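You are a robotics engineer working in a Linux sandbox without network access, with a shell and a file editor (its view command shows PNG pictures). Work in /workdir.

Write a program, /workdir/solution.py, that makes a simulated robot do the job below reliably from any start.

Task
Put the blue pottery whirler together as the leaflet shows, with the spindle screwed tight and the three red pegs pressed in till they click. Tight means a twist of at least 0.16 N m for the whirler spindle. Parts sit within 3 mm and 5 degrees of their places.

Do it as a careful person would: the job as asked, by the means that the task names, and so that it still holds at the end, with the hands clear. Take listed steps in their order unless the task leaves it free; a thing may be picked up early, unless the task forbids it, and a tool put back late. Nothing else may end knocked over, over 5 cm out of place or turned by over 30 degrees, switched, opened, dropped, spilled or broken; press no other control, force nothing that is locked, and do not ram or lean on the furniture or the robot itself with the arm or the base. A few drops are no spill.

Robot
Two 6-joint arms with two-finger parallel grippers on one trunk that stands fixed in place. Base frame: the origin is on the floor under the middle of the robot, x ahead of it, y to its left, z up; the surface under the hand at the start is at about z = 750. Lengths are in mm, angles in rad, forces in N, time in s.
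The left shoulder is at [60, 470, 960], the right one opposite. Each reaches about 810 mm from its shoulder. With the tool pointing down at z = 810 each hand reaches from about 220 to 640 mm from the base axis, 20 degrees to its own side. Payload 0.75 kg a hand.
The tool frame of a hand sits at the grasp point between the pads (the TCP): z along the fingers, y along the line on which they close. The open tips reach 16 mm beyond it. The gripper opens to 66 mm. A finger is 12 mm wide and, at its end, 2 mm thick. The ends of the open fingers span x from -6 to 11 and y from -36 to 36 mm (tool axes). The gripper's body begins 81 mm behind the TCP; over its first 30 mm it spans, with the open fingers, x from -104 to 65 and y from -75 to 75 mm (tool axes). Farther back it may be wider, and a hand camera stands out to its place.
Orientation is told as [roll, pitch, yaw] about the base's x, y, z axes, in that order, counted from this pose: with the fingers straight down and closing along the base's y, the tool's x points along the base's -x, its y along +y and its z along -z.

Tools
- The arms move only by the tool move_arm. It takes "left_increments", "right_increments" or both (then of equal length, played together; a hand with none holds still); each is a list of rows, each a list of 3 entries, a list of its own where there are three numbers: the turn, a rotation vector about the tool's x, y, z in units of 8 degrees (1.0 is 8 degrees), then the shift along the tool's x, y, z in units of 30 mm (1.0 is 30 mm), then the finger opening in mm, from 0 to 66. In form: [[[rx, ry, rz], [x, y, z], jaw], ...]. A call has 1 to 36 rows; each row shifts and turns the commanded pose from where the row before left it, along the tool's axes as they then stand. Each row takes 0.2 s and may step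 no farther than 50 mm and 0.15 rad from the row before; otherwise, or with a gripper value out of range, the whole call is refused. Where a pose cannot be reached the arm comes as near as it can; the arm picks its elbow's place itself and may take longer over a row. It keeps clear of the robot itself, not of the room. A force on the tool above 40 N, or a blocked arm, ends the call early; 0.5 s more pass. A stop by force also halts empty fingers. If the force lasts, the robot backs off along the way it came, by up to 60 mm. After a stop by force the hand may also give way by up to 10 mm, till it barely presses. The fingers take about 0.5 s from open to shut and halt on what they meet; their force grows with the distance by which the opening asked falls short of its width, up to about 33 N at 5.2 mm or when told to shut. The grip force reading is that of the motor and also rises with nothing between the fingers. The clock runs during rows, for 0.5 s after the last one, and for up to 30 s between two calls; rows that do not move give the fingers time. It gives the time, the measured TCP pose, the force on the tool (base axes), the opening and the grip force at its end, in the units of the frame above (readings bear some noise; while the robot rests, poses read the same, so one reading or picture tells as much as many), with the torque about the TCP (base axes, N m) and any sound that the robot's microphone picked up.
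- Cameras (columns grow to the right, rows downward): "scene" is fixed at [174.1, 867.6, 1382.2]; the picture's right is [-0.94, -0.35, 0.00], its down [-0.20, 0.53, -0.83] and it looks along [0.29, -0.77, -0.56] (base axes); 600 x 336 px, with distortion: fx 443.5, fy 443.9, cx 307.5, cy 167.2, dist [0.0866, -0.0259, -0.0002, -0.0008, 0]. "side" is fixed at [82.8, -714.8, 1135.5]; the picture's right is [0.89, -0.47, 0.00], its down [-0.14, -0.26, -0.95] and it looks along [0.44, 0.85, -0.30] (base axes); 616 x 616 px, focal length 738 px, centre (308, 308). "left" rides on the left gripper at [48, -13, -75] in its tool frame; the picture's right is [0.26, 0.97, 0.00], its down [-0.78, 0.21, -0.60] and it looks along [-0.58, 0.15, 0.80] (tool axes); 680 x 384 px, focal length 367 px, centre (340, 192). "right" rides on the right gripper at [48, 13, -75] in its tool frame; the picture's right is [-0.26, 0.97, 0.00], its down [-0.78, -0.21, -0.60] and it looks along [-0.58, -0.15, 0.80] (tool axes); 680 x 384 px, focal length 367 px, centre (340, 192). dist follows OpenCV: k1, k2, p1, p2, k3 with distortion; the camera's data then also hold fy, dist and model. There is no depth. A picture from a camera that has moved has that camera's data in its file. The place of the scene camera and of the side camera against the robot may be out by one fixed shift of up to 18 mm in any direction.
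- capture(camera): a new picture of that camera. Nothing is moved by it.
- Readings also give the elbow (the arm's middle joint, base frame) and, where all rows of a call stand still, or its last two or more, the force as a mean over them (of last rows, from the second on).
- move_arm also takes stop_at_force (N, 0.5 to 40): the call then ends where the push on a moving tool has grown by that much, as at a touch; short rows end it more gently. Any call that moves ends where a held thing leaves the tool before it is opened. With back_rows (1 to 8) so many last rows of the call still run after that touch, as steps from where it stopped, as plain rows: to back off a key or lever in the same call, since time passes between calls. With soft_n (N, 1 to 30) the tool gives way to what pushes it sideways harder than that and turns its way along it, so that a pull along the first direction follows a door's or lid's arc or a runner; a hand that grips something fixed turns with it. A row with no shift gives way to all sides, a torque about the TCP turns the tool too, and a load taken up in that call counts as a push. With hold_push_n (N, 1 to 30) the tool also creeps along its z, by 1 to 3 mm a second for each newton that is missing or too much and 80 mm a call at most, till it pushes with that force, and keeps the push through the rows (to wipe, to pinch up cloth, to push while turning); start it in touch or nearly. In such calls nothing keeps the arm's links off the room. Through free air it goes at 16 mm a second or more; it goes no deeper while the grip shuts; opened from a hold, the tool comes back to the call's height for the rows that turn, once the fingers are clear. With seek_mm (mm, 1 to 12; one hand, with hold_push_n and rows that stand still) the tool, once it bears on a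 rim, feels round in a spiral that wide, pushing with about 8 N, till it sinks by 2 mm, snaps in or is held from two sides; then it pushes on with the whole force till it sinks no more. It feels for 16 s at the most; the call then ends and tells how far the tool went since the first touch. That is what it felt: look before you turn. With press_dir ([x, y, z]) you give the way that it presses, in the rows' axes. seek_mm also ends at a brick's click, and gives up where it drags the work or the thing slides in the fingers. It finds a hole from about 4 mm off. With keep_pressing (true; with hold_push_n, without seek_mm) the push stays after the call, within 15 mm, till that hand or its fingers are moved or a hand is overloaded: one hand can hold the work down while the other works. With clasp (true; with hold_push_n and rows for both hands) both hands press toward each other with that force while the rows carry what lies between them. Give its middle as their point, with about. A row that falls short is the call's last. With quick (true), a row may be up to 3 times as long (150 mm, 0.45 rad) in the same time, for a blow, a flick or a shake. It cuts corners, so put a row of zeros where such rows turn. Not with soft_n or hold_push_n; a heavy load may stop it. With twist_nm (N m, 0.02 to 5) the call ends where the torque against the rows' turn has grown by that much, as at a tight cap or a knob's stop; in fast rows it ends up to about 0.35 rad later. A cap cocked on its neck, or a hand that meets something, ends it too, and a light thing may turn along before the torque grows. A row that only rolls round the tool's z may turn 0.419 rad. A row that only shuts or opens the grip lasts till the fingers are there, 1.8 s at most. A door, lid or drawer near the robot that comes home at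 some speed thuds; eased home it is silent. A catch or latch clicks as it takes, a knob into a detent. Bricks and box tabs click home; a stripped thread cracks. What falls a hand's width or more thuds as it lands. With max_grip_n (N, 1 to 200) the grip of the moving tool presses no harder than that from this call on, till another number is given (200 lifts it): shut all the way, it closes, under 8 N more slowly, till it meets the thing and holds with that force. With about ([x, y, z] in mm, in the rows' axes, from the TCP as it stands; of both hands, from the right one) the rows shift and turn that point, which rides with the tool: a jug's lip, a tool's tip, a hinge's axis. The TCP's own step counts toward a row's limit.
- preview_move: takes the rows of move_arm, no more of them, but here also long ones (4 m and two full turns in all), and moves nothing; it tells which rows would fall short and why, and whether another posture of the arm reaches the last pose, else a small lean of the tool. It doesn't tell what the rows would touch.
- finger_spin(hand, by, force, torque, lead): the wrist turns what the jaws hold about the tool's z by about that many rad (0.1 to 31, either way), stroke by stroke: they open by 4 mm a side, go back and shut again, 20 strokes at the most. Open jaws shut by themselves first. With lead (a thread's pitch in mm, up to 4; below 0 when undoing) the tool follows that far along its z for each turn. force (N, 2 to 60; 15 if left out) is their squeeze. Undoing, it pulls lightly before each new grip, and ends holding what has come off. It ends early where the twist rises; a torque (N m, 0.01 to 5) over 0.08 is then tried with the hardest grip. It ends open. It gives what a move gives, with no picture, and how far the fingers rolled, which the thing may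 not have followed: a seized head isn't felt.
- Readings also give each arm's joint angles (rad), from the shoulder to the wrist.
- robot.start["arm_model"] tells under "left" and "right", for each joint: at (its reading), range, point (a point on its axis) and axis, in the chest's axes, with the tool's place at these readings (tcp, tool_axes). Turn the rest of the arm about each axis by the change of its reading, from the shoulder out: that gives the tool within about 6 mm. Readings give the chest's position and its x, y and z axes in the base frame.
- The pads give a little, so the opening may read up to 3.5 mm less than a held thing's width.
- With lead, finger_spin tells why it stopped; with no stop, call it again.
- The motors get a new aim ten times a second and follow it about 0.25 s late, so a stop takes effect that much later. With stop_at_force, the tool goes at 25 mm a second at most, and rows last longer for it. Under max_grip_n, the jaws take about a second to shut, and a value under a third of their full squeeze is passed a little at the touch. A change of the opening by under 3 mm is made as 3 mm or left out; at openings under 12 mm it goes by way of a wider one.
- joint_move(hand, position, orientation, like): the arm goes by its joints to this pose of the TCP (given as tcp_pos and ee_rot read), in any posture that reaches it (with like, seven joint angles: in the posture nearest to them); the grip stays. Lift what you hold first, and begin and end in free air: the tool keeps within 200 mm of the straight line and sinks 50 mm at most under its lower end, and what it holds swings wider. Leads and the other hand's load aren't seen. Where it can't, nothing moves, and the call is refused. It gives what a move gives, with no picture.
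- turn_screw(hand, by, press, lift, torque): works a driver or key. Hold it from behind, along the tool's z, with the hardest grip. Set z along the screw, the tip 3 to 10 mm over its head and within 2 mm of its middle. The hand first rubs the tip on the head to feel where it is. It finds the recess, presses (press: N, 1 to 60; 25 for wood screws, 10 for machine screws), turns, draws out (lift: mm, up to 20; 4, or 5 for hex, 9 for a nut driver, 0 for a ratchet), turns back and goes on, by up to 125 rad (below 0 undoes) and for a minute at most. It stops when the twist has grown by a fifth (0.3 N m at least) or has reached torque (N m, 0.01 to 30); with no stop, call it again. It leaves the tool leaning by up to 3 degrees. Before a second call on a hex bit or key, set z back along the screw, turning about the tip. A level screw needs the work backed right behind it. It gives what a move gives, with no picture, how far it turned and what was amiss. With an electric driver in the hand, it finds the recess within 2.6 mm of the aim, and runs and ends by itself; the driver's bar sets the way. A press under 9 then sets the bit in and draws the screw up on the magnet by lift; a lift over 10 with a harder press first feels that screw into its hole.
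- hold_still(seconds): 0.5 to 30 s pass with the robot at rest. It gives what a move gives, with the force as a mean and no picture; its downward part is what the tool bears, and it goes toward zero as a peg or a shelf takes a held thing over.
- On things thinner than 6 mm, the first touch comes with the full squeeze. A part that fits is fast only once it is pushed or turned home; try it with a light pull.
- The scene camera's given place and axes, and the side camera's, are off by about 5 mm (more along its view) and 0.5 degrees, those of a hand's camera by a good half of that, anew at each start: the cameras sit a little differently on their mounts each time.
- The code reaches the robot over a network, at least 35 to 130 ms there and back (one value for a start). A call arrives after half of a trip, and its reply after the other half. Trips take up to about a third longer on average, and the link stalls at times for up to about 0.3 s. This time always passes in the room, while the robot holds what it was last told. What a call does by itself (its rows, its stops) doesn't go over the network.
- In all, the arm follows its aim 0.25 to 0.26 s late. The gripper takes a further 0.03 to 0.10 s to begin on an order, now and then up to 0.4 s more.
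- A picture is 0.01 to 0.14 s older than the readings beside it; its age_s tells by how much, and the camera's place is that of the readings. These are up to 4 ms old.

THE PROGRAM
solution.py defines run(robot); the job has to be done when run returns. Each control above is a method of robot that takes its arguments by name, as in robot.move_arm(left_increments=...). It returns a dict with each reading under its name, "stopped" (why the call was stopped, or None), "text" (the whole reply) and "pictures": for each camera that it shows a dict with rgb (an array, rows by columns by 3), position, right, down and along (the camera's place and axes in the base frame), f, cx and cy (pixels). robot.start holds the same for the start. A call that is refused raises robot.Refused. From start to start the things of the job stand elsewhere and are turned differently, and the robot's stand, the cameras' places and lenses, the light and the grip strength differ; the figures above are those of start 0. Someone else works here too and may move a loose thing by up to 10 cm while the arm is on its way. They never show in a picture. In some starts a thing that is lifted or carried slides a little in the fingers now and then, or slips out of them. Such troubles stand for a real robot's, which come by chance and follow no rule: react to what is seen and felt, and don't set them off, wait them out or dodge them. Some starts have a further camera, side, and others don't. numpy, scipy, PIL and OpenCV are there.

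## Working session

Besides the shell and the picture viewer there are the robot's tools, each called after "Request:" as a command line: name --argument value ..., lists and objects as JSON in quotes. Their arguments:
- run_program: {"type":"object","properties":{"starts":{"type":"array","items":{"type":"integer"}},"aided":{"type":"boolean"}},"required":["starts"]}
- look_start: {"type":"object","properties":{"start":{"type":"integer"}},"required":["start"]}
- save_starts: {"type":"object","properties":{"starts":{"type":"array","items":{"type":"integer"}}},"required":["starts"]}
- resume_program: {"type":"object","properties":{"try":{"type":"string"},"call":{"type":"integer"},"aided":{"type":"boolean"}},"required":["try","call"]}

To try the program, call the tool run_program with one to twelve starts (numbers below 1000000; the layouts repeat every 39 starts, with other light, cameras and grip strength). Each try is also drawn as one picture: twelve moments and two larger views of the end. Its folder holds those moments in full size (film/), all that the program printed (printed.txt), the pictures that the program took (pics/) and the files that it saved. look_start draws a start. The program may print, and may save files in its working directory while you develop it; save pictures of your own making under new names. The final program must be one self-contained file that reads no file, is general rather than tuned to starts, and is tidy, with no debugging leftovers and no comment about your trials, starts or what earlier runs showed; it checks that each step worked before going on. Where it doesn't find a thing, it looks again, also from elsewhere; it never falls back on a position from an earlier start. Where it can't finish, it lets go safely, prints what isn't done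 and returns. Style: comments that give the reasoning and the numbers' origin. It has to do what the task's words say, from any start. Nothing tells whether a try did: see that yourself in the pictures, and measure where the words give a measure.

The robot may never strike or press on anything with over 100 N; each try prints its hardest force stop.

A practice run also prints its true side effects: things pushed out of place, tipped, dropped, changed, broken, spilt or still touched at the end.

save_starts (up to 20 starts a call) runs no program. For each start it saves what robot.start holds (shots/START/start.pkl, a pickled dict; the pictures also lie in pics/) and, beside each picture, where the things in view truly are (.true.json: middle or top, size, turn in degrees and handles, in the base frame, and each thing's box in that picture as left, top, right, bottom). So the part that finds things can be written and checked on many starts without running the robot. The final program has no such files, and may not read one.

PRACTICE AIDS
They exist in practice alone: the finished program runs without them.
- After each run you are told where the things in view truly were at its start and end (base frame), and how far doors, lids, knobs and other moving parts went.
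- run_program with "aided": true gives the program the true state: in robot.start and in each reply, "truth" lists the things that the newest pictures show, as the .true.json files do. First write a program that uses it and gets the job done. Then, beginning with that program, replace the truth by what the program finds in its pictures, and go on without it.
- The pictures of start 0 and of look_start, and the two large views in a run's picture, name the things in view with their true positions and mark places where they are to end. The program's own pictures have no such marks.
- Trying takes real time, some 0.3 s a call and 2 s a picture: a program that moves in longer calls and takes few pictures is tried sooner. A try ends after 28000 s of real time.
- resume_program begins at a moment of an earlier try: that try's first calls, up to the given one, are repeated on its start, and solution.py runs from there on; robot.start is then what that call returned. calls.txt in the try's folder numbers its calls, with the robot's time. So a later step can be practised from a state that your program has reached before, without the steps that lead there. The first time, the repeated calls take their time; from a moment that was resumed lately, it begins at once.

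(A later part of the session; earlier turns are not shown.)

```bash
cd /workdir && cat src/p3* src/p4*
```

```text
# -------------------------------------------------------------------- vision

GLARE = 248  # Pixels this bright have lost their colour.


class View:
    """A hand camera's picture, and where that camera stood."""

    def __init__(self, picture, arm):
        self.arm, self.width, self.load = arm, arm.width, copy.copy(arm.load)
        told = frame(np.c_[picture['right'], picture['down'], picture['along']], picture['position'])
        self.q = arm.untold(told @ inv(arm.mount))
        self.rgb = picture['rgb']
        self.focal, self.centre = picture['f'], np.array([picture['cx'], picture['cy']]) - 0.5
        self.size = np.array(self.rgb.shape[1::-1])
        self.place()

    def place(self):
        """Take up the arm's present calibration, and blank out the fingers."""
        self.camera, self.tool = self.arm.camera(self.q), self.arm.tool(self.q)
        self.eye = spot(self.camera)
        self.free, self.maps = self.between_fingers(self.arm, self.width), {}
        self.heeded = np.ones_like(self.free)  # Where edges count.

    def between_fingers(self, arm, width=OPEN, load=None):
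        """The pixels that an arm's fingers, and what they hold, leave free in its camera."""
        mask, tool = np.ones(self.rgb.shape[:2], np.uint8), self.camera @ inv(arm.lens())
        for corners in (*both_fingers(WEDGE, width), *both_fingers(LUMP, width)):
            self.blank(mask, carry(tool, corners))
        for bit in load.shape.bits if load else []:
            self.blank(mask, carry(tool @ load.pose, bit))
        return mask

    def blank(self, mask, points, margin=3):
        points = points[(points - self.eye) @ self.camera[:3, 2] > 5]
        if len(points):
            outline = cv2.convexHull(np.int32(np.clip(self.project(points), -5000, 5000).round()))
            cv2.fillConvexPoly(mask, outline, 0)
            cv2.polylines(mask, [outline], True, 0, 2 * margin + 1)

    def beside(self, things, load=True):
        """The free pixels that none of these things covers, nor the load."""
        mask = self.between_fingers(self.arm, self.width, self.load if load else None)
        for thing in things:
            for bit in thing.shape.bits:
                self.blank(mask, carry(thing.pose, bit))
        return mask

    def past(self, things, load=True):
        """This view, for what shows beside these things and the load."""
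        view = copy.copy(self)
        view.free, view.maps = self.beside(things, load), {}
        return view

    def only(self, colour):
        """This view without the edges that lie away from a colour."""
        view = copy.copy(self)
        view.heeded, view.maps = cv2.dilate(np.uint8(self.colour(colour) > 0.5), np.ones((5, 5))), {}
        return view

    def pixels(self, local):
        return local[..., :2] / np.maximum(local[..., 2:], 1) * self.focal + self.centre

    def project(self, points):
        return self.pixels((points - self.eye) @ self.camera[:3, :3])

    def look_up(self, image, pixels, outside=0):
        u, v = np.moveaxis(np.clip(pixels + 0.5, 2, self.size - 3).astype(int), -1, 0)
        return np.where((u > 2) & (v > 2) & (u < self.size[0] - 3) & (v < self.size[1] - 3), image[v, u], outside)

    def shows(self, points):
        return self.look_up(self.free, self.project(points)) > 0

    def tints(self):
        """Per pixel, log(red / blue) and log(red / green): these ignore brightness."""
        red, green, blue = np.log(cv2.blur(self.rgb, (3, 3)).astype(np.float32) + 8).transpose(2, 0, 1)
        return red - blue, red - green

    def wood(self):
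        """Tints from the middle of the work area, most of which is bare table."""
        points = grid(np.arange(280, 620, 8), np.arange(-220, 340, 8), [TABLE])
        pixels = self.project(points[self.shows(points)])
        pixels = pixels[self.look_up(self.rgb[..., 0], pixels) < GLARE]
        return np.array([self.look_up(tint, pixels) for tint in self.tints()])

    def colour(self, name):
        """How well each pixel has a colour (0 to 1), judged against the table's wood."""
        if name not in self.maps:
            warmth, redness = (tint - wood for tint, wood in zip(self.tints(), self.arm.wood))
            margin = {'blue': -0.6 - warmth, 'red': redness - 0.4,
                      'grey': np.minimum(-0.15 - warmth, warmth + 1.0),
                      'warm': np.minimum(warmth + 0.15, 0.4 - redness)}[name]  # Wood and brass.
            fits = np.clip(0.5 + margin * 6, 0, 1)
            if name in ('grey', 'warm'):  # In glare, wood and metal look alike.
                fits[self.rgb[..., :2].min(2) >= GLARE] = 0.55
            self.maps[name] = np.where(self.free, fits, 0.3).astype(np.float32)
        return self.maps[name]

    def red_overlap(self, pose):
        """The pixels in which a peg's red body and the red round about it coincide, and those in either."""
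        body, pin = PEG.bits
        masks = np.ones((3,) + self.free.shape, np.uint8)
        for mask, points in zip(masks, (body, pin, (body - body.mean(0)) * 2.2 + body.mean(0))):
            self.blank(mask, carry(pose, points), 0)
        body, pin, near = (masks == 0) & (self.free > 0)
        if carry(inv(pose), self.eye[None])[0, 2] < PEG_SHOULDER:  # The pin stands in front.
            body &= ~pin
        red = near & (self.colour('red') > 0.5)
        return (body & red).sum(), (body | red).sum()

    def stark(self):
        """The picture with departures from the wood's colour stressed, and shadows on it subdued."""
        if 'stark' not in self.maps:
            warmth, redness = self.arm.wood
            wood = unit(np.exp([0, -redness, -warmth]))
            self.maps['stark'] = self.rgb @ np.float32(2 * np.eye(3) - 1.3 * np.outer(wood, wood))
        return self.maps['stark']

    def edge_maps(self, slack):
        """For eight directions, how clear an edge runs that way within slack pixels."""
        if 0 not in self.maps:
            smooth = cv2.GaussianBlur(self.stark(), (0, 0), 0.8)
            dx, dy = cv2.Sobel(smooth, -1, 1, 0, scale=1 / 8), cv2.Sobel(smooth, -1, 0, 1, scale=1 / 8)
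            xx, xy, yy = (dx * dx).sum(2), (dx * dy).sum(2), (dy * dy).sum(2)
            across = [s * s * xx - 2 * s * c * xy + c * c * yy for c, s, _ in np.float32(circle(1, 0, 16)[:8])]
            # Wood grain and noise stay under 3 grey levels a pixel; 15 is a sure edge.
            strength = np.clip((np.sqrt(xx + yy) - 3) / 12, 0, 1) * self.free * self.heeded
            self.maps[0] = np.uint8([255 * strength * np.clip(a / (xx + yy + 1), 0, 1) ** 4 for a in across])
        if slack not in self.maps:
            wide, narrow = (cv2.getStructuringElement(cv2.MORPH_ELLIPSE, (2 * r + 1,) * 2) for r in (slack, slack // 2))
            maps = np.array([cv2.dilate(m, wide) // 2 + cv2.dilate(m, narrow) // 2 for m in self.maps[0]])
            maps[:, self.free == 0] = maps[:, [0, -1]] = maps[:, :, [0, -1]] = 70  # Unseen: neither for nor against.
            self.maps[slack] = maps
        return self.maps[slack]

    def rate(self, shape, poses, offsets, slack):
        """Scores (0 to 1) for each pose at each offset; edges may be slack mm off."""
        middle = offsets.mean(0)
        pixels = self.focal * slack / norm(spot(poses[0]) + middle - self.eye)
        maps = self.edge_maps(int(np.clip(round(pixels), 1, 12)))
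        axes = self.camera[:3, :3]
        moves = np.float32(offsets @ axes)[:, None]

        def indices(points):
            local = np.float32((points - self.eye) @ axes) + moves
            scale = self.focal / np.maximum(local[..., 2], 1)
            return [np.clip(local[..., k] * scale + np.float32(self.centre[k] + 0.5), 0, self.size[k] - 1).astype(int)
                    for k in (1, 0)]

        scores = []
        for pose in poses:
            points, along = shape.seen(pose, self.eye - middle, 90)
            points, along = carry(pose, points), along @ pose[:3, :3].T
            du, dv = (self.project(points + middle + along) - self.project(points + middle)).T
            ways = np.round(np.arctan2(dv, du) * 8 / np.pi).astype(int) % 8
            score = maps[(ways, *indices(points))].mean(1) / 255
            if shape.colour:
                score = 0.7 * score + 0.3 * self.colour(shape.colour)[tuple(indices(carry(pose, shape.marks)))].mean(1)
            scores.append(score)
        return np.array(scores)

    def edges(self, points, along, reach):
        """Look reach pixels to both sides of model edges for the picture's edge.

        Gives the normals in the picture, how far along them the edge lies, its
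        contrast, and whether the place can be seen at all.
        """
        pixels = self.project(points)
        tangents = unit(self.project(points + 0.2 * along) - pixels)
        normals = np.c_[-tangents[:, 1], tangents[:, 0]]
        steps = spread(reach + 1.5, 0.5)
        where = (pixels[:, None, None] + steps[:, None, None] * normals[:, None, None]
                 + spread(1.5, 1.5)[:, None] * tangents[:, None, None])
        samples = cv2.remap(self.stark(), np.float32(where.reshape(len(points), -1, 2)), None, cv2.INTER_LINEAR,
                            borderMode=cv2.BORDER_REPLICATE)
        profile = samples.reshape(where.shape[:3] + (3,)).mean(2)
        slope = norm(profile[:, 4:] - profile[:, :-4], axis=2)
        before, here, after, steps = slope[:, :-2], slope[:, 1:-1], slope[:, 2:], steps[3:-3]
        peaks = here * (here >= before) * (here > after) * self.look_up(self.heeded, where[:, 3:-3, 1])
        best = np.arange(len(points)), (peaks * np.exp(-0.8 * (steps / reach) ** 2)).argmax(1)
        bend = np.minimum(before[best] - 2 * here[best] + after[best], -1e-6)
        offsets = steps[best[1]] + np.clip(0.25 * (before[best] - after[best]) / bend, -0.5, 0.5)
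        clear = self.look_up(self.free, pixels) * self.look_up(self.free, pixels + offsets[:, None] * normals)
        return normals, offsets, peaks[best] * clear, clear > 0


def doubt(sizes, axes=np.eye(4)):
    """The information matrix of a pose known to these sizes (mm, degrees) along axes."""
    rotation = np.kron(np.eye(2), axes[:3, :3])
    return rotation @ np.diag((np.array(sizes, float) * ([1] * 3 + [DEG] * 3)) ** -2.0) @ rotation.T


class Fit:
    """A model drawn onto the edges in some views, starting from a guess.

    match is the share of its visible edges that the pictures confirm, visible the
    share that is in view, tint how well the colour agrees, and knowledge the
    information that the edges gave.
    """

    def __init__(self, shape, guess, views, prior, slack=3.0):
        self.shape, self.pose = shape, guess
        widest = np.clip(slack * views[-1].focal / norm(spot(guess) - views[-1].eye), 3, 14)
        for reach in np.r_[np.geomspace(widest, 2, 5), 1.5]:
            rows, offsets, contrast, clear = (np.concatenate(column) for column in
                                              zip(*[self.compare(view, reach) for view in views]))
            step, drift = np.zeros(6), between(guess, self.pose)
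            for _ in range(6):
                # Faint edges count less, and far ones are likely something else's.
                weights = np.clip((contrast - 7) / 14, 0, 1) / (1 + ((offsets - rows @ step) * 4 / reach) ** 2)
                self.knowledge = rows.T @ (rows * weights[:, None])
                step = np.linalg.solve(self.knowledge + prior, rows.T @ (weights * offsets) - prior @ drift)
            self.pose = nudge(self.pose, step)
        self.visible = clear.mean()
        self.match = ((contrast > 10) & (np.abs(offsets - rows @ step) < 1)).sum() / (clear.sum() + 3)
        self.tint = 1.0
        if shape is PEG:
            both, either = np.sum([view.red_overlap(self.pose) for view in views], 0)
            self.tint = both / (either + 5)
        elif shape.colour:
            marks = carry(self.pose, shape.marks)
            tints = [view.look_up(view.colour(shape.colour), view.project(marks))[view.shows(marks)] for view in views]
            self.tint = (np.concatenate(tints).sum() + 0.25) / (sum(map(len, tints)) + 0.5)

    @property
    def worth(self):
        """What tells rival fits apart; only a peg's colour is clear enough for that."""
        return self.match + self.tint * (self.shape is PEG)

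    def compare(self, view, reach):
        points, along = self.shape.seen(self.pose, view.eye)
        points = carry(self.pose, points)
        normals, offsets, contrast, clear = view.edges(points, along @ self.pose[:3, :3].T, reach)
        # How each point's picture moves along its normal as the model shifts and turns.
        local = (points - view.eye) @ view.camera[:3, :3]
        inward = -(normals * local[:, :2]).sum(1) / local[:, 2]
        pull = np.c_[normals, inward] * view.focal / local[:, 2:] @ view.camera[:3, :3].T
        return np.c_[pull, np.cross(points - spot(self.pose), pull)], offsets, contrast, clear


def best_poses(views, shape, poses, offsets, slack, count=3):
    """The best-rated poses that lie clearly apart, as (score, pose)."""
    scores = np.mean([view.rate(shape, poses, offsets, slack) for view in views], 0)
    found = []
    for _ in range(min(count, len(offsets))):
        which, where = np.unravel_index(scores.argmax(), scores.shape)
        found.append((scores[which, where], shift(offsets[where]) @ poses[which]))
        scores[np.ix_(norm(poses[:, :3, :3] - poses[which, :3, :3], axis=(1, 2)) < 0.6,
                      norm(offsets - offsets[where], axis=1) < 4 * slack)] = 0
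    return found


def showing_best(views, masks, points, count):
    """The views that show these points best: most of them, and from near."""
    worth = np.array([view.look_up(mask, view.project(points)).mean() ** 2 / norm(view.eye - points.mean(0))
                      for view, mask in zip(views, masks)])
    return [views[k] for k in np.argsort(-worth)[:count] if worth[k] > 0.25 * worth.max()]


def scan(views, masks, shape, places, step, fallen=False):
    """Guesses (score, pose) for a part from the pixels in masks.

    It rests on one of places, or if it has fallen, it lies aslant with its middle there.
    """
    poses = shape.slants() if fallen else shape.poses(shape.headings)
    middles, pin = places + carry(poses[0], shape.middle[None]), len(shape.headings) > 1
    # The part's colour must show there from most sides; that spares most of the search.
    shown, votes = np.zeros((2, len(views), len(places)))
    for k, (view, mask) in enumerate(zip(views, masks)):
        shown[k] = view.look_up(mask, view.project(middles)) * (norm(middles - view.eye, axis=1) < 560)
        there = shown[k] > 0
        if pin:
            tint, marks = cv2.dilate(view.colour(shape.colour), np.ones((5, 5))), middles[there, None]
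        else:
            tint, marks = view.colour(shape.colour), places[there, None] + carry(poses[0], shape.marks[::2])
        votes[k, there] = view.look_up(tint, view.project(marks), 0.4).mean(1)
    keep = votes.sum(0) > 0.57 * shown.sum(0) + 0.02
    if pin:  # So must edges, close by.
        busy = [view.look_up(cv2.blur(view.edge_maps(0).max(0), (25, 25)), view.project(middles)) for view in views]
        keep &= ((np.array(busy) - 25.0) * shown).sum(0) > 0
    places, shown = places[keep], shown[:, keep]
    # Wood shows round a part on the table, but not round things on the floor.
    round_about = places[:, None] + circle(min(shape.radius, 85) + 8, 0, 8)
    wood = [view.look_up(view.colour('warm'), view.project(round_about), 0.3).mean(1) for view in views]
    keep = fallen | (((np.array(wood) - 0.42) * shown).sum(0) > 0)
    # Which edges show depends on the direction of sight, so the search goes by tiles.
    places, found = places[keep], []
    tiles = np.unique(places // [70, 70, 40 if fallen else 5], axis=0, return_inverse=True)[1].ravel()
    for tile in np.unique(tiles):
        own = places[tiles == tile]
        best = showing_best(views, masks, np.resize(own, shape.skin.shape) + carry(poses[0], shape.skin), 2)
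        found += best_poses(best, shape, poses, own, 0.7 * step, 2) if best else []
    return sorted(found, key=lambda guess: -guess[0])

# ------------------------------------------------------------- keeping clear

class Thing:
    """A part and where it is believed to be."""

    def __init__(self, shape, pose):
        self.shape, self.pose = shape, pose

    @property
    def middle(self):
        return carry(self.pose, self.shape.middle[None])[0]

    def distance(self, points):
        """Exact enough within 25 mm; farther off, the distance to a ball or box round it."""
        distance = norm(points - self.middle, axis=-1) - self.shape.radius
        near = distance < 100
        if near.any():
            local = carry(inv(self.pose), points[near])
            boxed = np.maximum(self.shape.low - local, local - self.shape.high).max(-1)
            boxed[boxed < 25] = self.shape.distance(local[boxed < 25])
            distance[near] = boxed
        return distance


def finger_points():
    """Points all over a finger's wedge, closest together at its tip."""
    tips, roots = WEDGE[[0, 1, 4, 5]], WEDGE[[2, 3, 6, 7]]
    rings = tips + (roots - tips) * (np.array([0, 3, 6, 9, 12.5, 16, 20, 24, 29, 35, 42, 50, 58, 68, 78]) / 78)[:, None, None]
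    return np.concatenate([rings, (rings[:, :2] + rings[:, 2:]) / 2], 1).reshape(-1, 3)


FINGER = np.r_[finger_points(), LUMP]
# The gripper's body in the tool's frame, measured with the other hand's camera:
# the fingers' rail, the camera, the large box opposite it, and the wrist.
BOX = grid([-116, -88, -62], [-24, 0, 24], [-98, -120, -142])
BODY = np.r_[grid([-29, 0, 29], spread(74, 18.5), [-77]), grid([-29, 29], spread(74, 37), [-104]),
             grid([44, 65], [-32, 0, 32], [-74, -96]), BOX, circle(32, -135, 6), circle(32, -170, 6)]
BODY_MARGIN = 7.0  # Covers the gaps between the body's points.
MARGIN = 22.0      # The room kept on the way: a fast arm cuts corners and trails by a centimetre.


def off_line(points, start, end):
    """Distances of points from stretches (one stretch for each set of points)."""
    run, points = (end - start)[:, None], points - start[:, None]
    share = np.clip((points * run).sum(-1) / (run * run).sum(-1), 0, 1)
    return norm(points - share[..., None] * run, axis=-1)


def off_platform(points):
    """The robot's own platform ends at x = 165 and is 100 higher than the table."""
    return np.maximum(points[..., 0] - 165, points[..., 2] - TABLE - 100)


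class Room:
    """What stands on the table, and how a hand gets past it."""

    def __init__(self, things=(), unknown=0.0, wall=None):
        self.things, self.chance = list(things), np.random.default_rng(1)
        self.unknown = unknown  # Things not yet found, or moved since, may lie this high anywhere.
        self.wall = wall        # Till the leaflet is found, it may rise anywhere beyond this x.

    def of(self, shape):
        return [thing for thing in self.things if thing.shape is shape]

    def distance(self, points, table=True):
        x, _, z = np.moveaxis(points, -1, 0)
        distance = off_platform(points) - 5
        if table:
            # Fingers may come closer to the table than to things: a touch there does no harm.
            # The layer in which unknown things may lie is not forbidden, but counts as tight.
            height = z - TABLE + 2 + np.clip(z - TABLE + 2, 0, 4)
            distance = np.minimum(distance, np.maximum(height - self.unknown, height * MARGIN / (MARGIN + self.unknown)))
        if self.wall and not self.of(LEAFLET):
            distance = np.minimum(distance, (self.wall - x) * np.cos(30 * DEG) + (z - TABLE) * np.sin(30 * DEG))
        for thing in self.things:
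            distance = np.minimum(distance, thing.distance(points))
        return distance

    def clearance(self, arm, q, jaw, load=None):
        """For each posture, the least room round arm, fingers and load."""
        if len(q) > 400:  # In batches, to spare memory.
            jaw = np.broadcast_to(jaw, len(q))
            return np.concatenate([self.clearance(arm, q[k:k + 400], jaw[k:k + 400], load) for k in range(0, len(q), 400)])
        elbow, wrist, tool = (arm.base() @ link for link in arm.links(q + arm.error[:6]))
        forearm = spot(wrist)[:, None] + (spot(elbow) - spot(wrist))[:, None] * np.array([[0], [0.2], [0.4]])
        fingers = both_fingers(FINGER, np.reshape(jaw, (-1, 1, 1)))
        points = [np.concatenate([carry(tool, finger) for finger in fingers], 1), carry(tool, BODY), forearm]
        margins = [0, BODY_MARGIN, 50]
        if load:
            points, margins = points + [carry(tool @ load.pose, load.shape.skin)], margins + [0]
        margins = np.repeat(margins, [len(part[0]) for part in points])
        room = (self.distance(np.concatenate(points, 1)) - margins).min(1)
        # The gripper must also stay off its own forearm, upper arm and shoulder, and
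        # the robot will not bring it within 22 of the platform, by its own reckoning.
        shoulder = np.tile(spot(arm.shoulder), (len(q), 1))
        slack = np.min([off_line(carry(tool, BOX), spot(elbow), spot(wrist)).min(1) - 42,
                        off_line(points[1], shoulder, spot(elbow)).min(1) - 70,
                        off_line(points[1], shoulder, shoulder - 110 * Z).min(1) - 95,
                        off_platform(carry(arm.told(q), BODY)).min(1) - 22, 100 * (arm.leeway(q) + 0.05)], 0)
        return np.where(slack < 0, np.minimum(slack, room), room)

    def ways(self, arm, goal):
        """Ways to try: straight in the joints, arching up from the shoulder, or backing into the open first."""
        yield [goal]
        for rise, fold in grid([0.12, 0.25, 0.4], [1, 0]):
            high = np.clip(np.array([arm.q, goal]) + [0, -rise, fold * rise, 0, 0, 0], LOWEST, HIGHEST)
            yield from ([high.mean(0), goal], [high[0], goal], [high[1], goal], [*high, goal])
        exits = []
        for end in (arm.q, goal):
            near = np.clip(end + self.chance.normal(size=(120, 6)) * 55 / LEVERS, LOWEST, HIGHEST)
            room = [np.minimum(self.clearance(arm, end + share * (near - end), arm.width, arm.load), 70 * share)
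                    for share in (0.25, 0.5, 1)]
            exits.append(near[np.argsort(-np.sum(room, 0))[:3]])
        for first, last in itertools.product(*exits):
            middle = (first + last) / 2
            yield from ([first, last, goal], [first, np.r_[middle[0], PARKED[1:3], middle[3:]], last, goal],
                        [first, np.r_[first[0], PARKED[1:]], np.r_[last[0], PARKED[1:]], last, goal])

    def route(self, arm, goal):
        """Postures that lead the arm to goal and the pace that suits them, or None.

        Near a tight end the way may be as tight. Where no way has the full margin,
        half of it will do for an arm that goes slowly.
        """
        ends = self.clearance(arm, np.array([arm.q, goal]), arm.width, arm.load) - 2.5
        if ends[1] < -4:
            return None
        for margin, pace in ((MARGIN, 30 if arm.load else 44), (MARGIN / 2, 14)):
            for way in self.ways(arm, goal):
                steps = np.concatenate([np.linspace(a, b, 3 + int(np.abs((b - a) * LEVERS).sum() / margin))
                                        for a, b in zip([arm.q] + way, way)])
                from_ends = np.abs((steps[:, None] - [arm.q, goal]) * LEVERS).max(2)
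                needed = np.minimum(margin, (ends + margin / 150 * from_ends).min(1))
                if all((self.clearance(arm, steps[part], arm.width, arm.load) >= needed[part]).all()
                       for part in (slice(2, None, 4), slice(None))):
                    return way, pace
        return None


LEVERS = np.array([500, 500, 380, 180, 200, 100])  # Roughly how far the gripper goes per rad of each joint.
PARKED = np.array([0.0, -0.5, 2.0, 0.0, 1.6, 0.0])  # Hand high in front of its own shoulder.
```

```bash
cd /workdir && cat src/p5* src/p7*
```

```text
# ---------------------------------------------------------------- arm control

# Measured on the joints: friction holds each one still until its aim is
# DEADBAND away, gravity draws it SAG off its aim, and each new aim lands JITTER
# off at random.
DEADBAND = np.array([5, 12.8, 6.5, 4, 2, 8]) / 1000
SAG = np.array([0, 10, 16, 0, 0, 0]) / 1000
JITTER = 0.003
STIFFNESS = np.array([150, 265, 215, 50, 95, 15]) * 1000.0  # N mm per rad: motor torque against lag.


class Arm(Chain):
    """Drives one arm along joint paths, making up for friction and sag."""

    def __init__(self, robot, name):
        super().__init__(name)
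        self.robot, self.name = robot, name
        self.jaw, self.sag, self.deadband = OPEN, SAG, DEADBAND
        self.other = None
        self.clicked = False  # Whether a click has been heard since the last grip.
        self.load = self.hold = None  # What the fingers hold (its pose in the tool's frame), and how.
        self.wood = np.array([0.42, 0.13])  # The table's tints in this camera, till they are measured.
        self.read(robot.start)
        self.aim, self.adrift = self.q.copy(), True

    def read(self, reply):
        told = shift(reply[self.name + '_tcp_pos'])
        told[:3, :3] = Rotation.from_euler('xyz', reply[self.name + '_ee_rot']).as_matrix()
        self.q = self.untold(told @ FINGERS_DOWN)
        self.width = reply[self.name + '_width']
        self.force, self.twist = np.array(reply[self.name + '_contact_force']), reply[self.name + '_torque'][2]
        self.reply = reply

    def report(self, reply):
        """A resting arm creeps too, so each reply is read for both."""
        self.read(reply)
        self.other.read(reply)
        self.clicked |= any(sound in str(reply.get('heard')) for sound in ('click', 'snap'))

    @property
    def pose(self):
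        return self.tool(self.q)

    def rows(self, poses):
        """move_arm rows that lead through these commanded poses."""
        steps = between(np.eye(4), inv(poses[:-1]) @ poses[1:])
        return [[(step[3:] / (8 * DEG)).tolist(), (step[:3] / 30).tolist(), float(self.jaw)] for step in steps]

    def play(self, aims, **options):
        """Send joint aims as rows; tells whether all of them ran."""
        rows = self.rows(self.told(np.array([self.aim, *aims])))
        for first in range(0, len(rows), 36):
            self.report(self.robot.move_arm(**{self.name + '_increments': rows[first:first + 36]}, **options))
            if self.reply['stopped']:
                self.aim, self.adrift = self.q.copy(), True  # A stop leaves the command about where the arm is.
                return False
        self.aim = np.array(aims[-1])
        return True

    def anchor(self):
        """Rows are only steps from the robot's command, which is about a degree off
        the readings at the start and after a stop. joint_move sets it exactly."""
        self.adrift, told = False, self.told(self.q - SAG)
        orientation = Rotation.from_matrix((told @ inv(FINGERS_DOWN))[:3, :3]).as_euler('xyz')
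        self.report(self.robot.joint_move(hand=self.name, position=spot(told).tolist(), orientation=orientation.tolist(),
                                          like=self.reply[self.name + '_joint angles']))
        self.aim, self.sag = self.untold(told), SAG

    def paced(self, start, end, pace):
        """Aims from start to end, at most pace mm and pace / 330 rad apart."""
        fine = self.told(np.linspace(start, end, 20))
        steps = between(fine[:-1], fine[1:])
        effort = 19 * max(norm(steps[:, :3], axis=1).max(), 330 * norm(steps[:, 3:], axis=1).max()) / pace
        if effort < 3:
            return list(np.linspace(start, end, int(effort) + 2)[1:])
        speeds = np.r_[0.4, np.ones(int(effort)), 0.5, 0.2]  # Ease in and out, so nothing swings.
        return list(start + np.outer(np.cumsum(speeds) / speeds.sum(), end - start))

    def go(self, path, pace, free=True, bend=0.0):
        """Go through these postures (free: touching nothing)."""
        aims, here, aim = [], self.q, self.aim
        for goal in path:
            # A moving joint's aim leads by the deadband; a resting one's sits in its middle.
            way = np.sign(goal - here) * (np.abs(goal - here) > 0.001)
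            lead = way * self.deadband - self.sag + bend
            aims += self.paced(aim, goal + lead, pace)
            here, aim = goal, goal + lead
        before = self.q
        if not self.play(aims):
            raise Trouble(self.reply['stopped'])
        if free:
            # What a joint has fallen short by tells its sag and friction in this posture.
            short = np.clip(goal - self.q, -0.012, 0.012)
            stuck = np.abs(self.q - before) < 0.001
            short = np.where(stuck, way * np.maximum(np.abs(short), 0.004), short)
            self.sag = np.clip(self.sag - 0.38 * short, -0.06, 0.06)
            self.deadband = np.clip(self.deadband + 0.15 * short * way, 0.6 * DEADBAND, 1.7 * DEADBAND)

    def levers(self, point):
        """For each joint, how a point of the tool shifts and turns per rad."""
        return between(self.pose @ shift(point), self.tool(self.q + 1e-4 * np.eye(6)) @ shift(point)) / 1e-4

    def settle(self, goal, point=(0, 0, 0), within=0.7, tries=10, height=1.0, free=True):
        """Inch on till a point of the tool is where goal has it; gives what is left of the way.

        Each joint that is moved adds its jitter, so only those are moved that gain more than
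        they risk. A degree of turn counts as half a millimetre, a millimetre of height as height.
        """
        scale, tip = np.diag([1, 1, height] + [0.5 / DEG] * 3), shift(point)
        for attempt in range(tries + 1):
            miss = between(self.pose @ tip, goal @ tip) @ scale
            if norm(miss) < within or attempt == tries:
                return miss
            levers, choices = (self.levers(point) @ scale).T, []
            for chosen in grid(*[(0, 1)] * 6)[1:]:
                steps = np.linalg.lstsq(levers * chosen, miss, rcond=0.02)[0]
                risk = (chosen * (JITTER * norm(levers, axis=0)) ** 2).sum()
                choices.append((norm(miss - levers @ steps) ** 2 + 0.4 * risk, steps))
            self.go([self.q + min(choices, key=lambda choice: choice[0])[1]], 15, free)

    def steer(self, point, step, force):
        """Shift a point of the tool a little by the shoulder, whose jitter is nearly vertical, and the smooth wrist."""
        levers = self.levers(point)[:, :3].T * [0, 1, 0, 1, 1, 0]
        self.go([self.q + np.linalg.pinv(levers, 0.05) @ step], 4, False, self.bend(force, point))

    def grip(self, jaw, rows=3, **options):
        """Set the fingers and give them time."""
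        self.jaw = jaw
        return self.play([self.aim] * rows, **options)

    def bend(self, force, point):
        """How far beyond the joints their aims must lie for a point of the tool to push with this force."""
        return self.levers(point)[:, :3] @ force / STIFFNESS

    def roll(self, goal, step, **options):
        """Turn the wrist's last joint alone to this aim; tells whether it ran unstopped."""
        aims = np.tile(self.aim, (int(abs(goal - self.aim[5]) / step) + 1, 1))
        aims[:, 5] = np.linspace(self.aim[5], goal, len(aims) + 1)[1:]
        return self.play(aims, **options)


# ------------------------------------------------------------ planning grips

class Hold:
    """One way to pinch a part, given in the part's frame; it may be spun about the part's axis.

    The pinched point is at height on that axis, and the tool is tilted about the
    line of the pinch. thickness lies between the pads, each finger stays gap off
    it on the way there, and the tips reach depth beyond it. Where room is short,
    the hand comes in off centre (slide) or across (skew), and the closing fingers
    bring the part round.
    """

    def __init__(self, thickness, gap, depth, height, tilt, slide=0.0, skew=0.0, cost=0.0, lengthwise=0):
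        self.thickness, self.pad = thickness, np.array([PAD_X, 0, FINGERTIP - depth])
        self.jaw = thickness + 2 * gap + 0.4 * abs(skew)
        self.cost = cost + 0.25 * abs(slide) + 0.05 * abs(skew)
        pinch = turn(X, np.pi / 2 * lengthwise) @ FINGERS_DOWN @ turn(Y, tilt * DEG) @ shift(-self.pad)
        self.tool = shift(height * Z) @ pinch
        self.entry = shift(height * Z) @ turn(X, skew * DEG) @ shift(slide * Y) @ pinch

    def suits(self, shape):
        """Whether the fingers miss the rest of the part, on the way in and when shut."""
        way = self.entry @ shift(np.outer([0, -8, -16, -24], Z))
        fingers = [carry(way[:, None], both_fingers(FINGER, self.jaw)), carry(self.tool, both_fingers(FINGER, self.thickness + 4))]
        return min(shape.distance(points).min() for points in fingers) > 0.9


def both_ways(*sizes):
    return np.unique(np.r_[sizes, np.negative(sizes)])


def pin_holds(thickness, gap, depth, heights, cost=0.0):
    """Spindle and pegs lie flat and end upright, so a tool tilted by about 45 degrees to their
    axis is equally far from the vertical at both ends of the way. Larger tilts serve to
    lay them down elsewhere."""
    plain = grid(heights, both_ways(42, 46, 50, 55, 60, 66, 78, 90, 104, 118, 132), [0], [0])
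    tilts = both_ways(46, 60, 75, 90, 105, 120, 134)
    awkward = np.r_[grid(heights, tilts, both_ways(gap - 2), [0]), grid(heights[:1], tilts, [0], both_ways(18, 36))]
    return [Hold(thickness, gap, depth, *way, cost + 0.02 * abs(way[0] - heights[0])) for way in np.r_[plain, awkward]]


def ring_holds(height):
    """On its post a ring is pinched deep; on the table there is room for the very tips only.

    The camera looks 37 degrees off the tool's axis, and places a ring best from straight above.
    """
    return [Hold(38, 7, depth, height, tilt, cost=cost + 0.8 * np.sin((tilt + 37) * DEG) ** 2)
            for depth, cost in ((height + 1.5, 0), (1.7, 1)) for tilt in both_ways(0, 8, 16, 24, 32, 40, 46)]


HOLDS = {
    SPINDLE: pin_holds(16, 8, 4.5, [4, 14, 24]) + pin_holds(34.6, 6, 5, [-20], 1.0),
    PEG: pin_holds(16, 7, 3.2, [5, 11]) + [Hold(42, 6, 3.5, 0, 0, cost=0.5, lengthwise=way) for way in (-1, 1)],
    WASHER: ring_holds(3.5),
    BALL_RING: ring_holds(4.0),
    # The spokes leave room for 8 mm of fingertip beside the hub.
    HEAD: [Hold(42, 10, 7.5, HEAD_TOP, tilt) for tilt in both_ways(0, 4, 8)],
    FOOT: [Hold(48, 8, 4, 37, tilt) for tilt in both_ways(0, 10, 20, 30, 40, 50)],
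}
HOLDS = {shape: [hold for hold in holds if hold.suits(shape)] for shape, holds in HOLDS.items()}
LAST_LOOK = shift([14, 0, -70])  # From here, in the frame of a grip, the part shows whole.
DETOUR = 2.5  # The cost of laying a part down and taking it anew, on the scale of effort.


def effort(arm, tools, jaws, things, askew=0.4):
    """How awkward tool poses are (inf: impossible), with the ways back along the tool and straight up."""
    costs = np.full(tools.shape[:-2], np.inf)
    # Fingers that close askew to the table would scrape it with one tip.
    chosen = (tools[..., 2, 2] < -0.3) & (np.abs(tools[..., 2, 1]) < askew)
    tools, jaws = tools[chosen], np.broadcast_to(jaws, chosen.shape)[chosen]
    if len(tools):
        q = arm.solve(np.array([tools, tools @ shift(-20 * Z), shift(55 * Z) @ tools, tools @ LAST_LOOK]))
        leeway, room = arm.leeway(q).min(0), Room(things)
        least = np.where((leeway > 0) & (np.abs(q - q[0]).max((0, 2)) < 0.7), 7.0, 0.0)
        for postures, opening, reserve in zip(q, (jaws, jaws, jaws, np.full(len(jaws), OPEN)), (0, 0, 3, 3)):
            good = least > 0.6
            if good.any():
                least[good] = np.minimum(least[good], room.clearance(arm, postures[good], opening[good]) - reserve)
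        # Hand and things are placed to about 2 mm each, so less than 4 of room is a gamble.
        cost = 0.12 * (7 - least) + 0.45 * np.maximum(4 - least, 0)
        # A nearly stretched arm lands millimetres off its aims.
        cost += 3 * np.maximum(0.25 - leeway, 0) + 12 * np.maximum(LOWEST[2] + 0.1 - q[:2, :, 2].min(0), 0)
        cost += 3 * np.abs(tools[:, 2, 1]) + 0.15 * np.abs(q[0, :, 3]) + 1.3 * (np.pi - lean(tools)) ** 2
        for shunned in arm.shunned:
            cost += 1.5 * np.exp(-((between(shunned, tools) / np.repeat([10, 0.3], 3)) ** 2).sum(1))
        costs[chosen] = np.where(least > 0.6, cost, np.inf)
    return costs


def best_spins(arm, count, poses, grips, jaws, things, askew=0.4):
    """For each pose of a part and each grip: the least effort, and which of count spins about its axis gives it."""
    spins = turn(Z, around(count))
    costs = effort(arm, poses[:, None, None] @ spins @ np.array(grips)[:, None], np.array(jaws)[:, None], things, askew)
    return costs.min(2), spins[costs.argmin(2)]


def free_places(arms, things, shape, count=20):
    """Poses in which a part could lie free on the table or the board, first those that both hands reach best."""
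    room, poses = Room(things), shape.poses(around(12) if shape in (PEG, SPINDLE) else [0.0])[::len(shape.rests)]
    # The table is a rectangle that begins 390 or more in front of the leaflet, so what lies
    # between the things on it is table too.
    sides = np.concatenate([carry(thing.pose, thing.shape.skin)[:, 1] for thing in things])
    places = grid(room.of(LEAFLET)[0].pose[0, 3] + np.arange(shape.radius - 385, -70, 14),
                  np.arange(sides.min() + shape.radius, sides.max() - shape.radius, 14), [TABLE])
    for board in room.of(BOARD) if shape is not HEAD else []:
        places = np.r_[places, carry(board.pose, grid(spread(120 - shape.radius, 20), [59 - shape.radius], [BOARD_TOP]))]
    poses = shift(places)[:, None] @ poses
    # The room round each pose is taken at the height of the part's top, clear of what it lies on.
    outlines = carry(poses, shape.skin[::4])
    outlines[..., 2] = np.maximum(outlines[..., 2], places[:, 2, None, None] + 14)
    gaps = room.distance(outlines, table=False).min(2) * (room.distance(places + 110 * Z, table=False) > 20)[:, None]
    reach = np.max([apart(places, spot(arm.shoulder)) for arm in arms], 0)
    chosen = []
    for k in np.argsort(reach - 5 * np.minimum(gaps, 30).mean(1)):
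        if len(chosen) < count and gaps[k].max() > 12 and (apart(places[k], places[chosen]) > 45).all():
            chosen.append(k)
    return poses[chosen][gaps[chosen] > 12]


def plan(arms, thing, places, now, later):
    """How to get a part to one of places: arm, hold, its spin, and where to lay the part down first (or None).

    now are the things round it at present, later those when its turn comes.
    """
    def costs(arm, poses, holds, things, grip='tool', askew=0.4):
        grips, jaws = zip(*[(getattr(hold, grip), hold.jaw) for hold in holds])
        return best_spins(arm, 6 if thing.shape is HEAD else 72, poses, grips, jaws, things, askew)

    holds, options = np.array(HOLDS[thing.shape]), []
    own = np.array([hold.cost for hold in holds])
    plain = np.array([np.array_equal(hold.tool, hold.entry) for hold in holds])
    # Holds that differ only in how the hand comes in are alike at the place.
    _, first, alike = np.unique([hold.tool.round(3) for hold in holds], True, True, axis=0)
    alike = alike.ravel()
    puts = {arm: costs(arm, places, holds[first], later)[0].min(0)[alike] + own for arm in arms}
    for arm in arms:
        usable = np.flatnonzero(np.isfinite(puts[arm]))
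        if len(usable):
            (take,), (spins,) = costs(arm, thing.pose[None], holds[usable], later, 'entry')
            k = (take + puts[arm][usable]).argmin()
            options.append((take[k] + puts[arm][usable[k]], arm, holds[usable[k]], spins[k], None))
    if not any(option[0] < 2 + DETOUR for option in options):
        rests = free_places(arms, set(now + later), thing.shape)
        onward = np.full(len(rests), 12.0)  # Even without a way on from there, another place is a gain.
        for arm in arms if len(rests) else []:
            few = np.argsort(puts[arm] + 9 * ~plain)[:6]
            onward = np.minimum(onward, (costs(arm, rests, holds[few], later, askew=0.01)[0] + puts[arm][few]).min(1))
        onward += spot(rests)[:, 2] > TABLE + BOARD_TOP + 4  # From the board a part may roll off.
        for arm in arms if len(rests) else []:
            (take,), (spins,) = costs(arm, thing.pose[None], holds, now, 'entry')
            order = np.argsort(take + own)[:np.isfinite(take).sum()]
            few = order[np.sort(np.unique(alike[order], return_index=True)[1])[:12]]
            if not len(few):
                continue
            totals = (take + own)[few] + costs(arm, rests, holds[few], now, askew=0.01)[0] + onward[:, None] + DETOUR
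            where, k = np.unravel_index(totals.argmin(), totals.shape)
            options.append((totals.min(), arm, holds[few[k]], spins[few[k]], rests[where]))
    total, *best = min(options, key=lambda option: option[0], default=[np.inf])
    TRACE('plan', thing, total, *best)
    if np.isinf(total):
        raise Missing(thing, 'cannot be gripped as it seems to lie')
    return best
```

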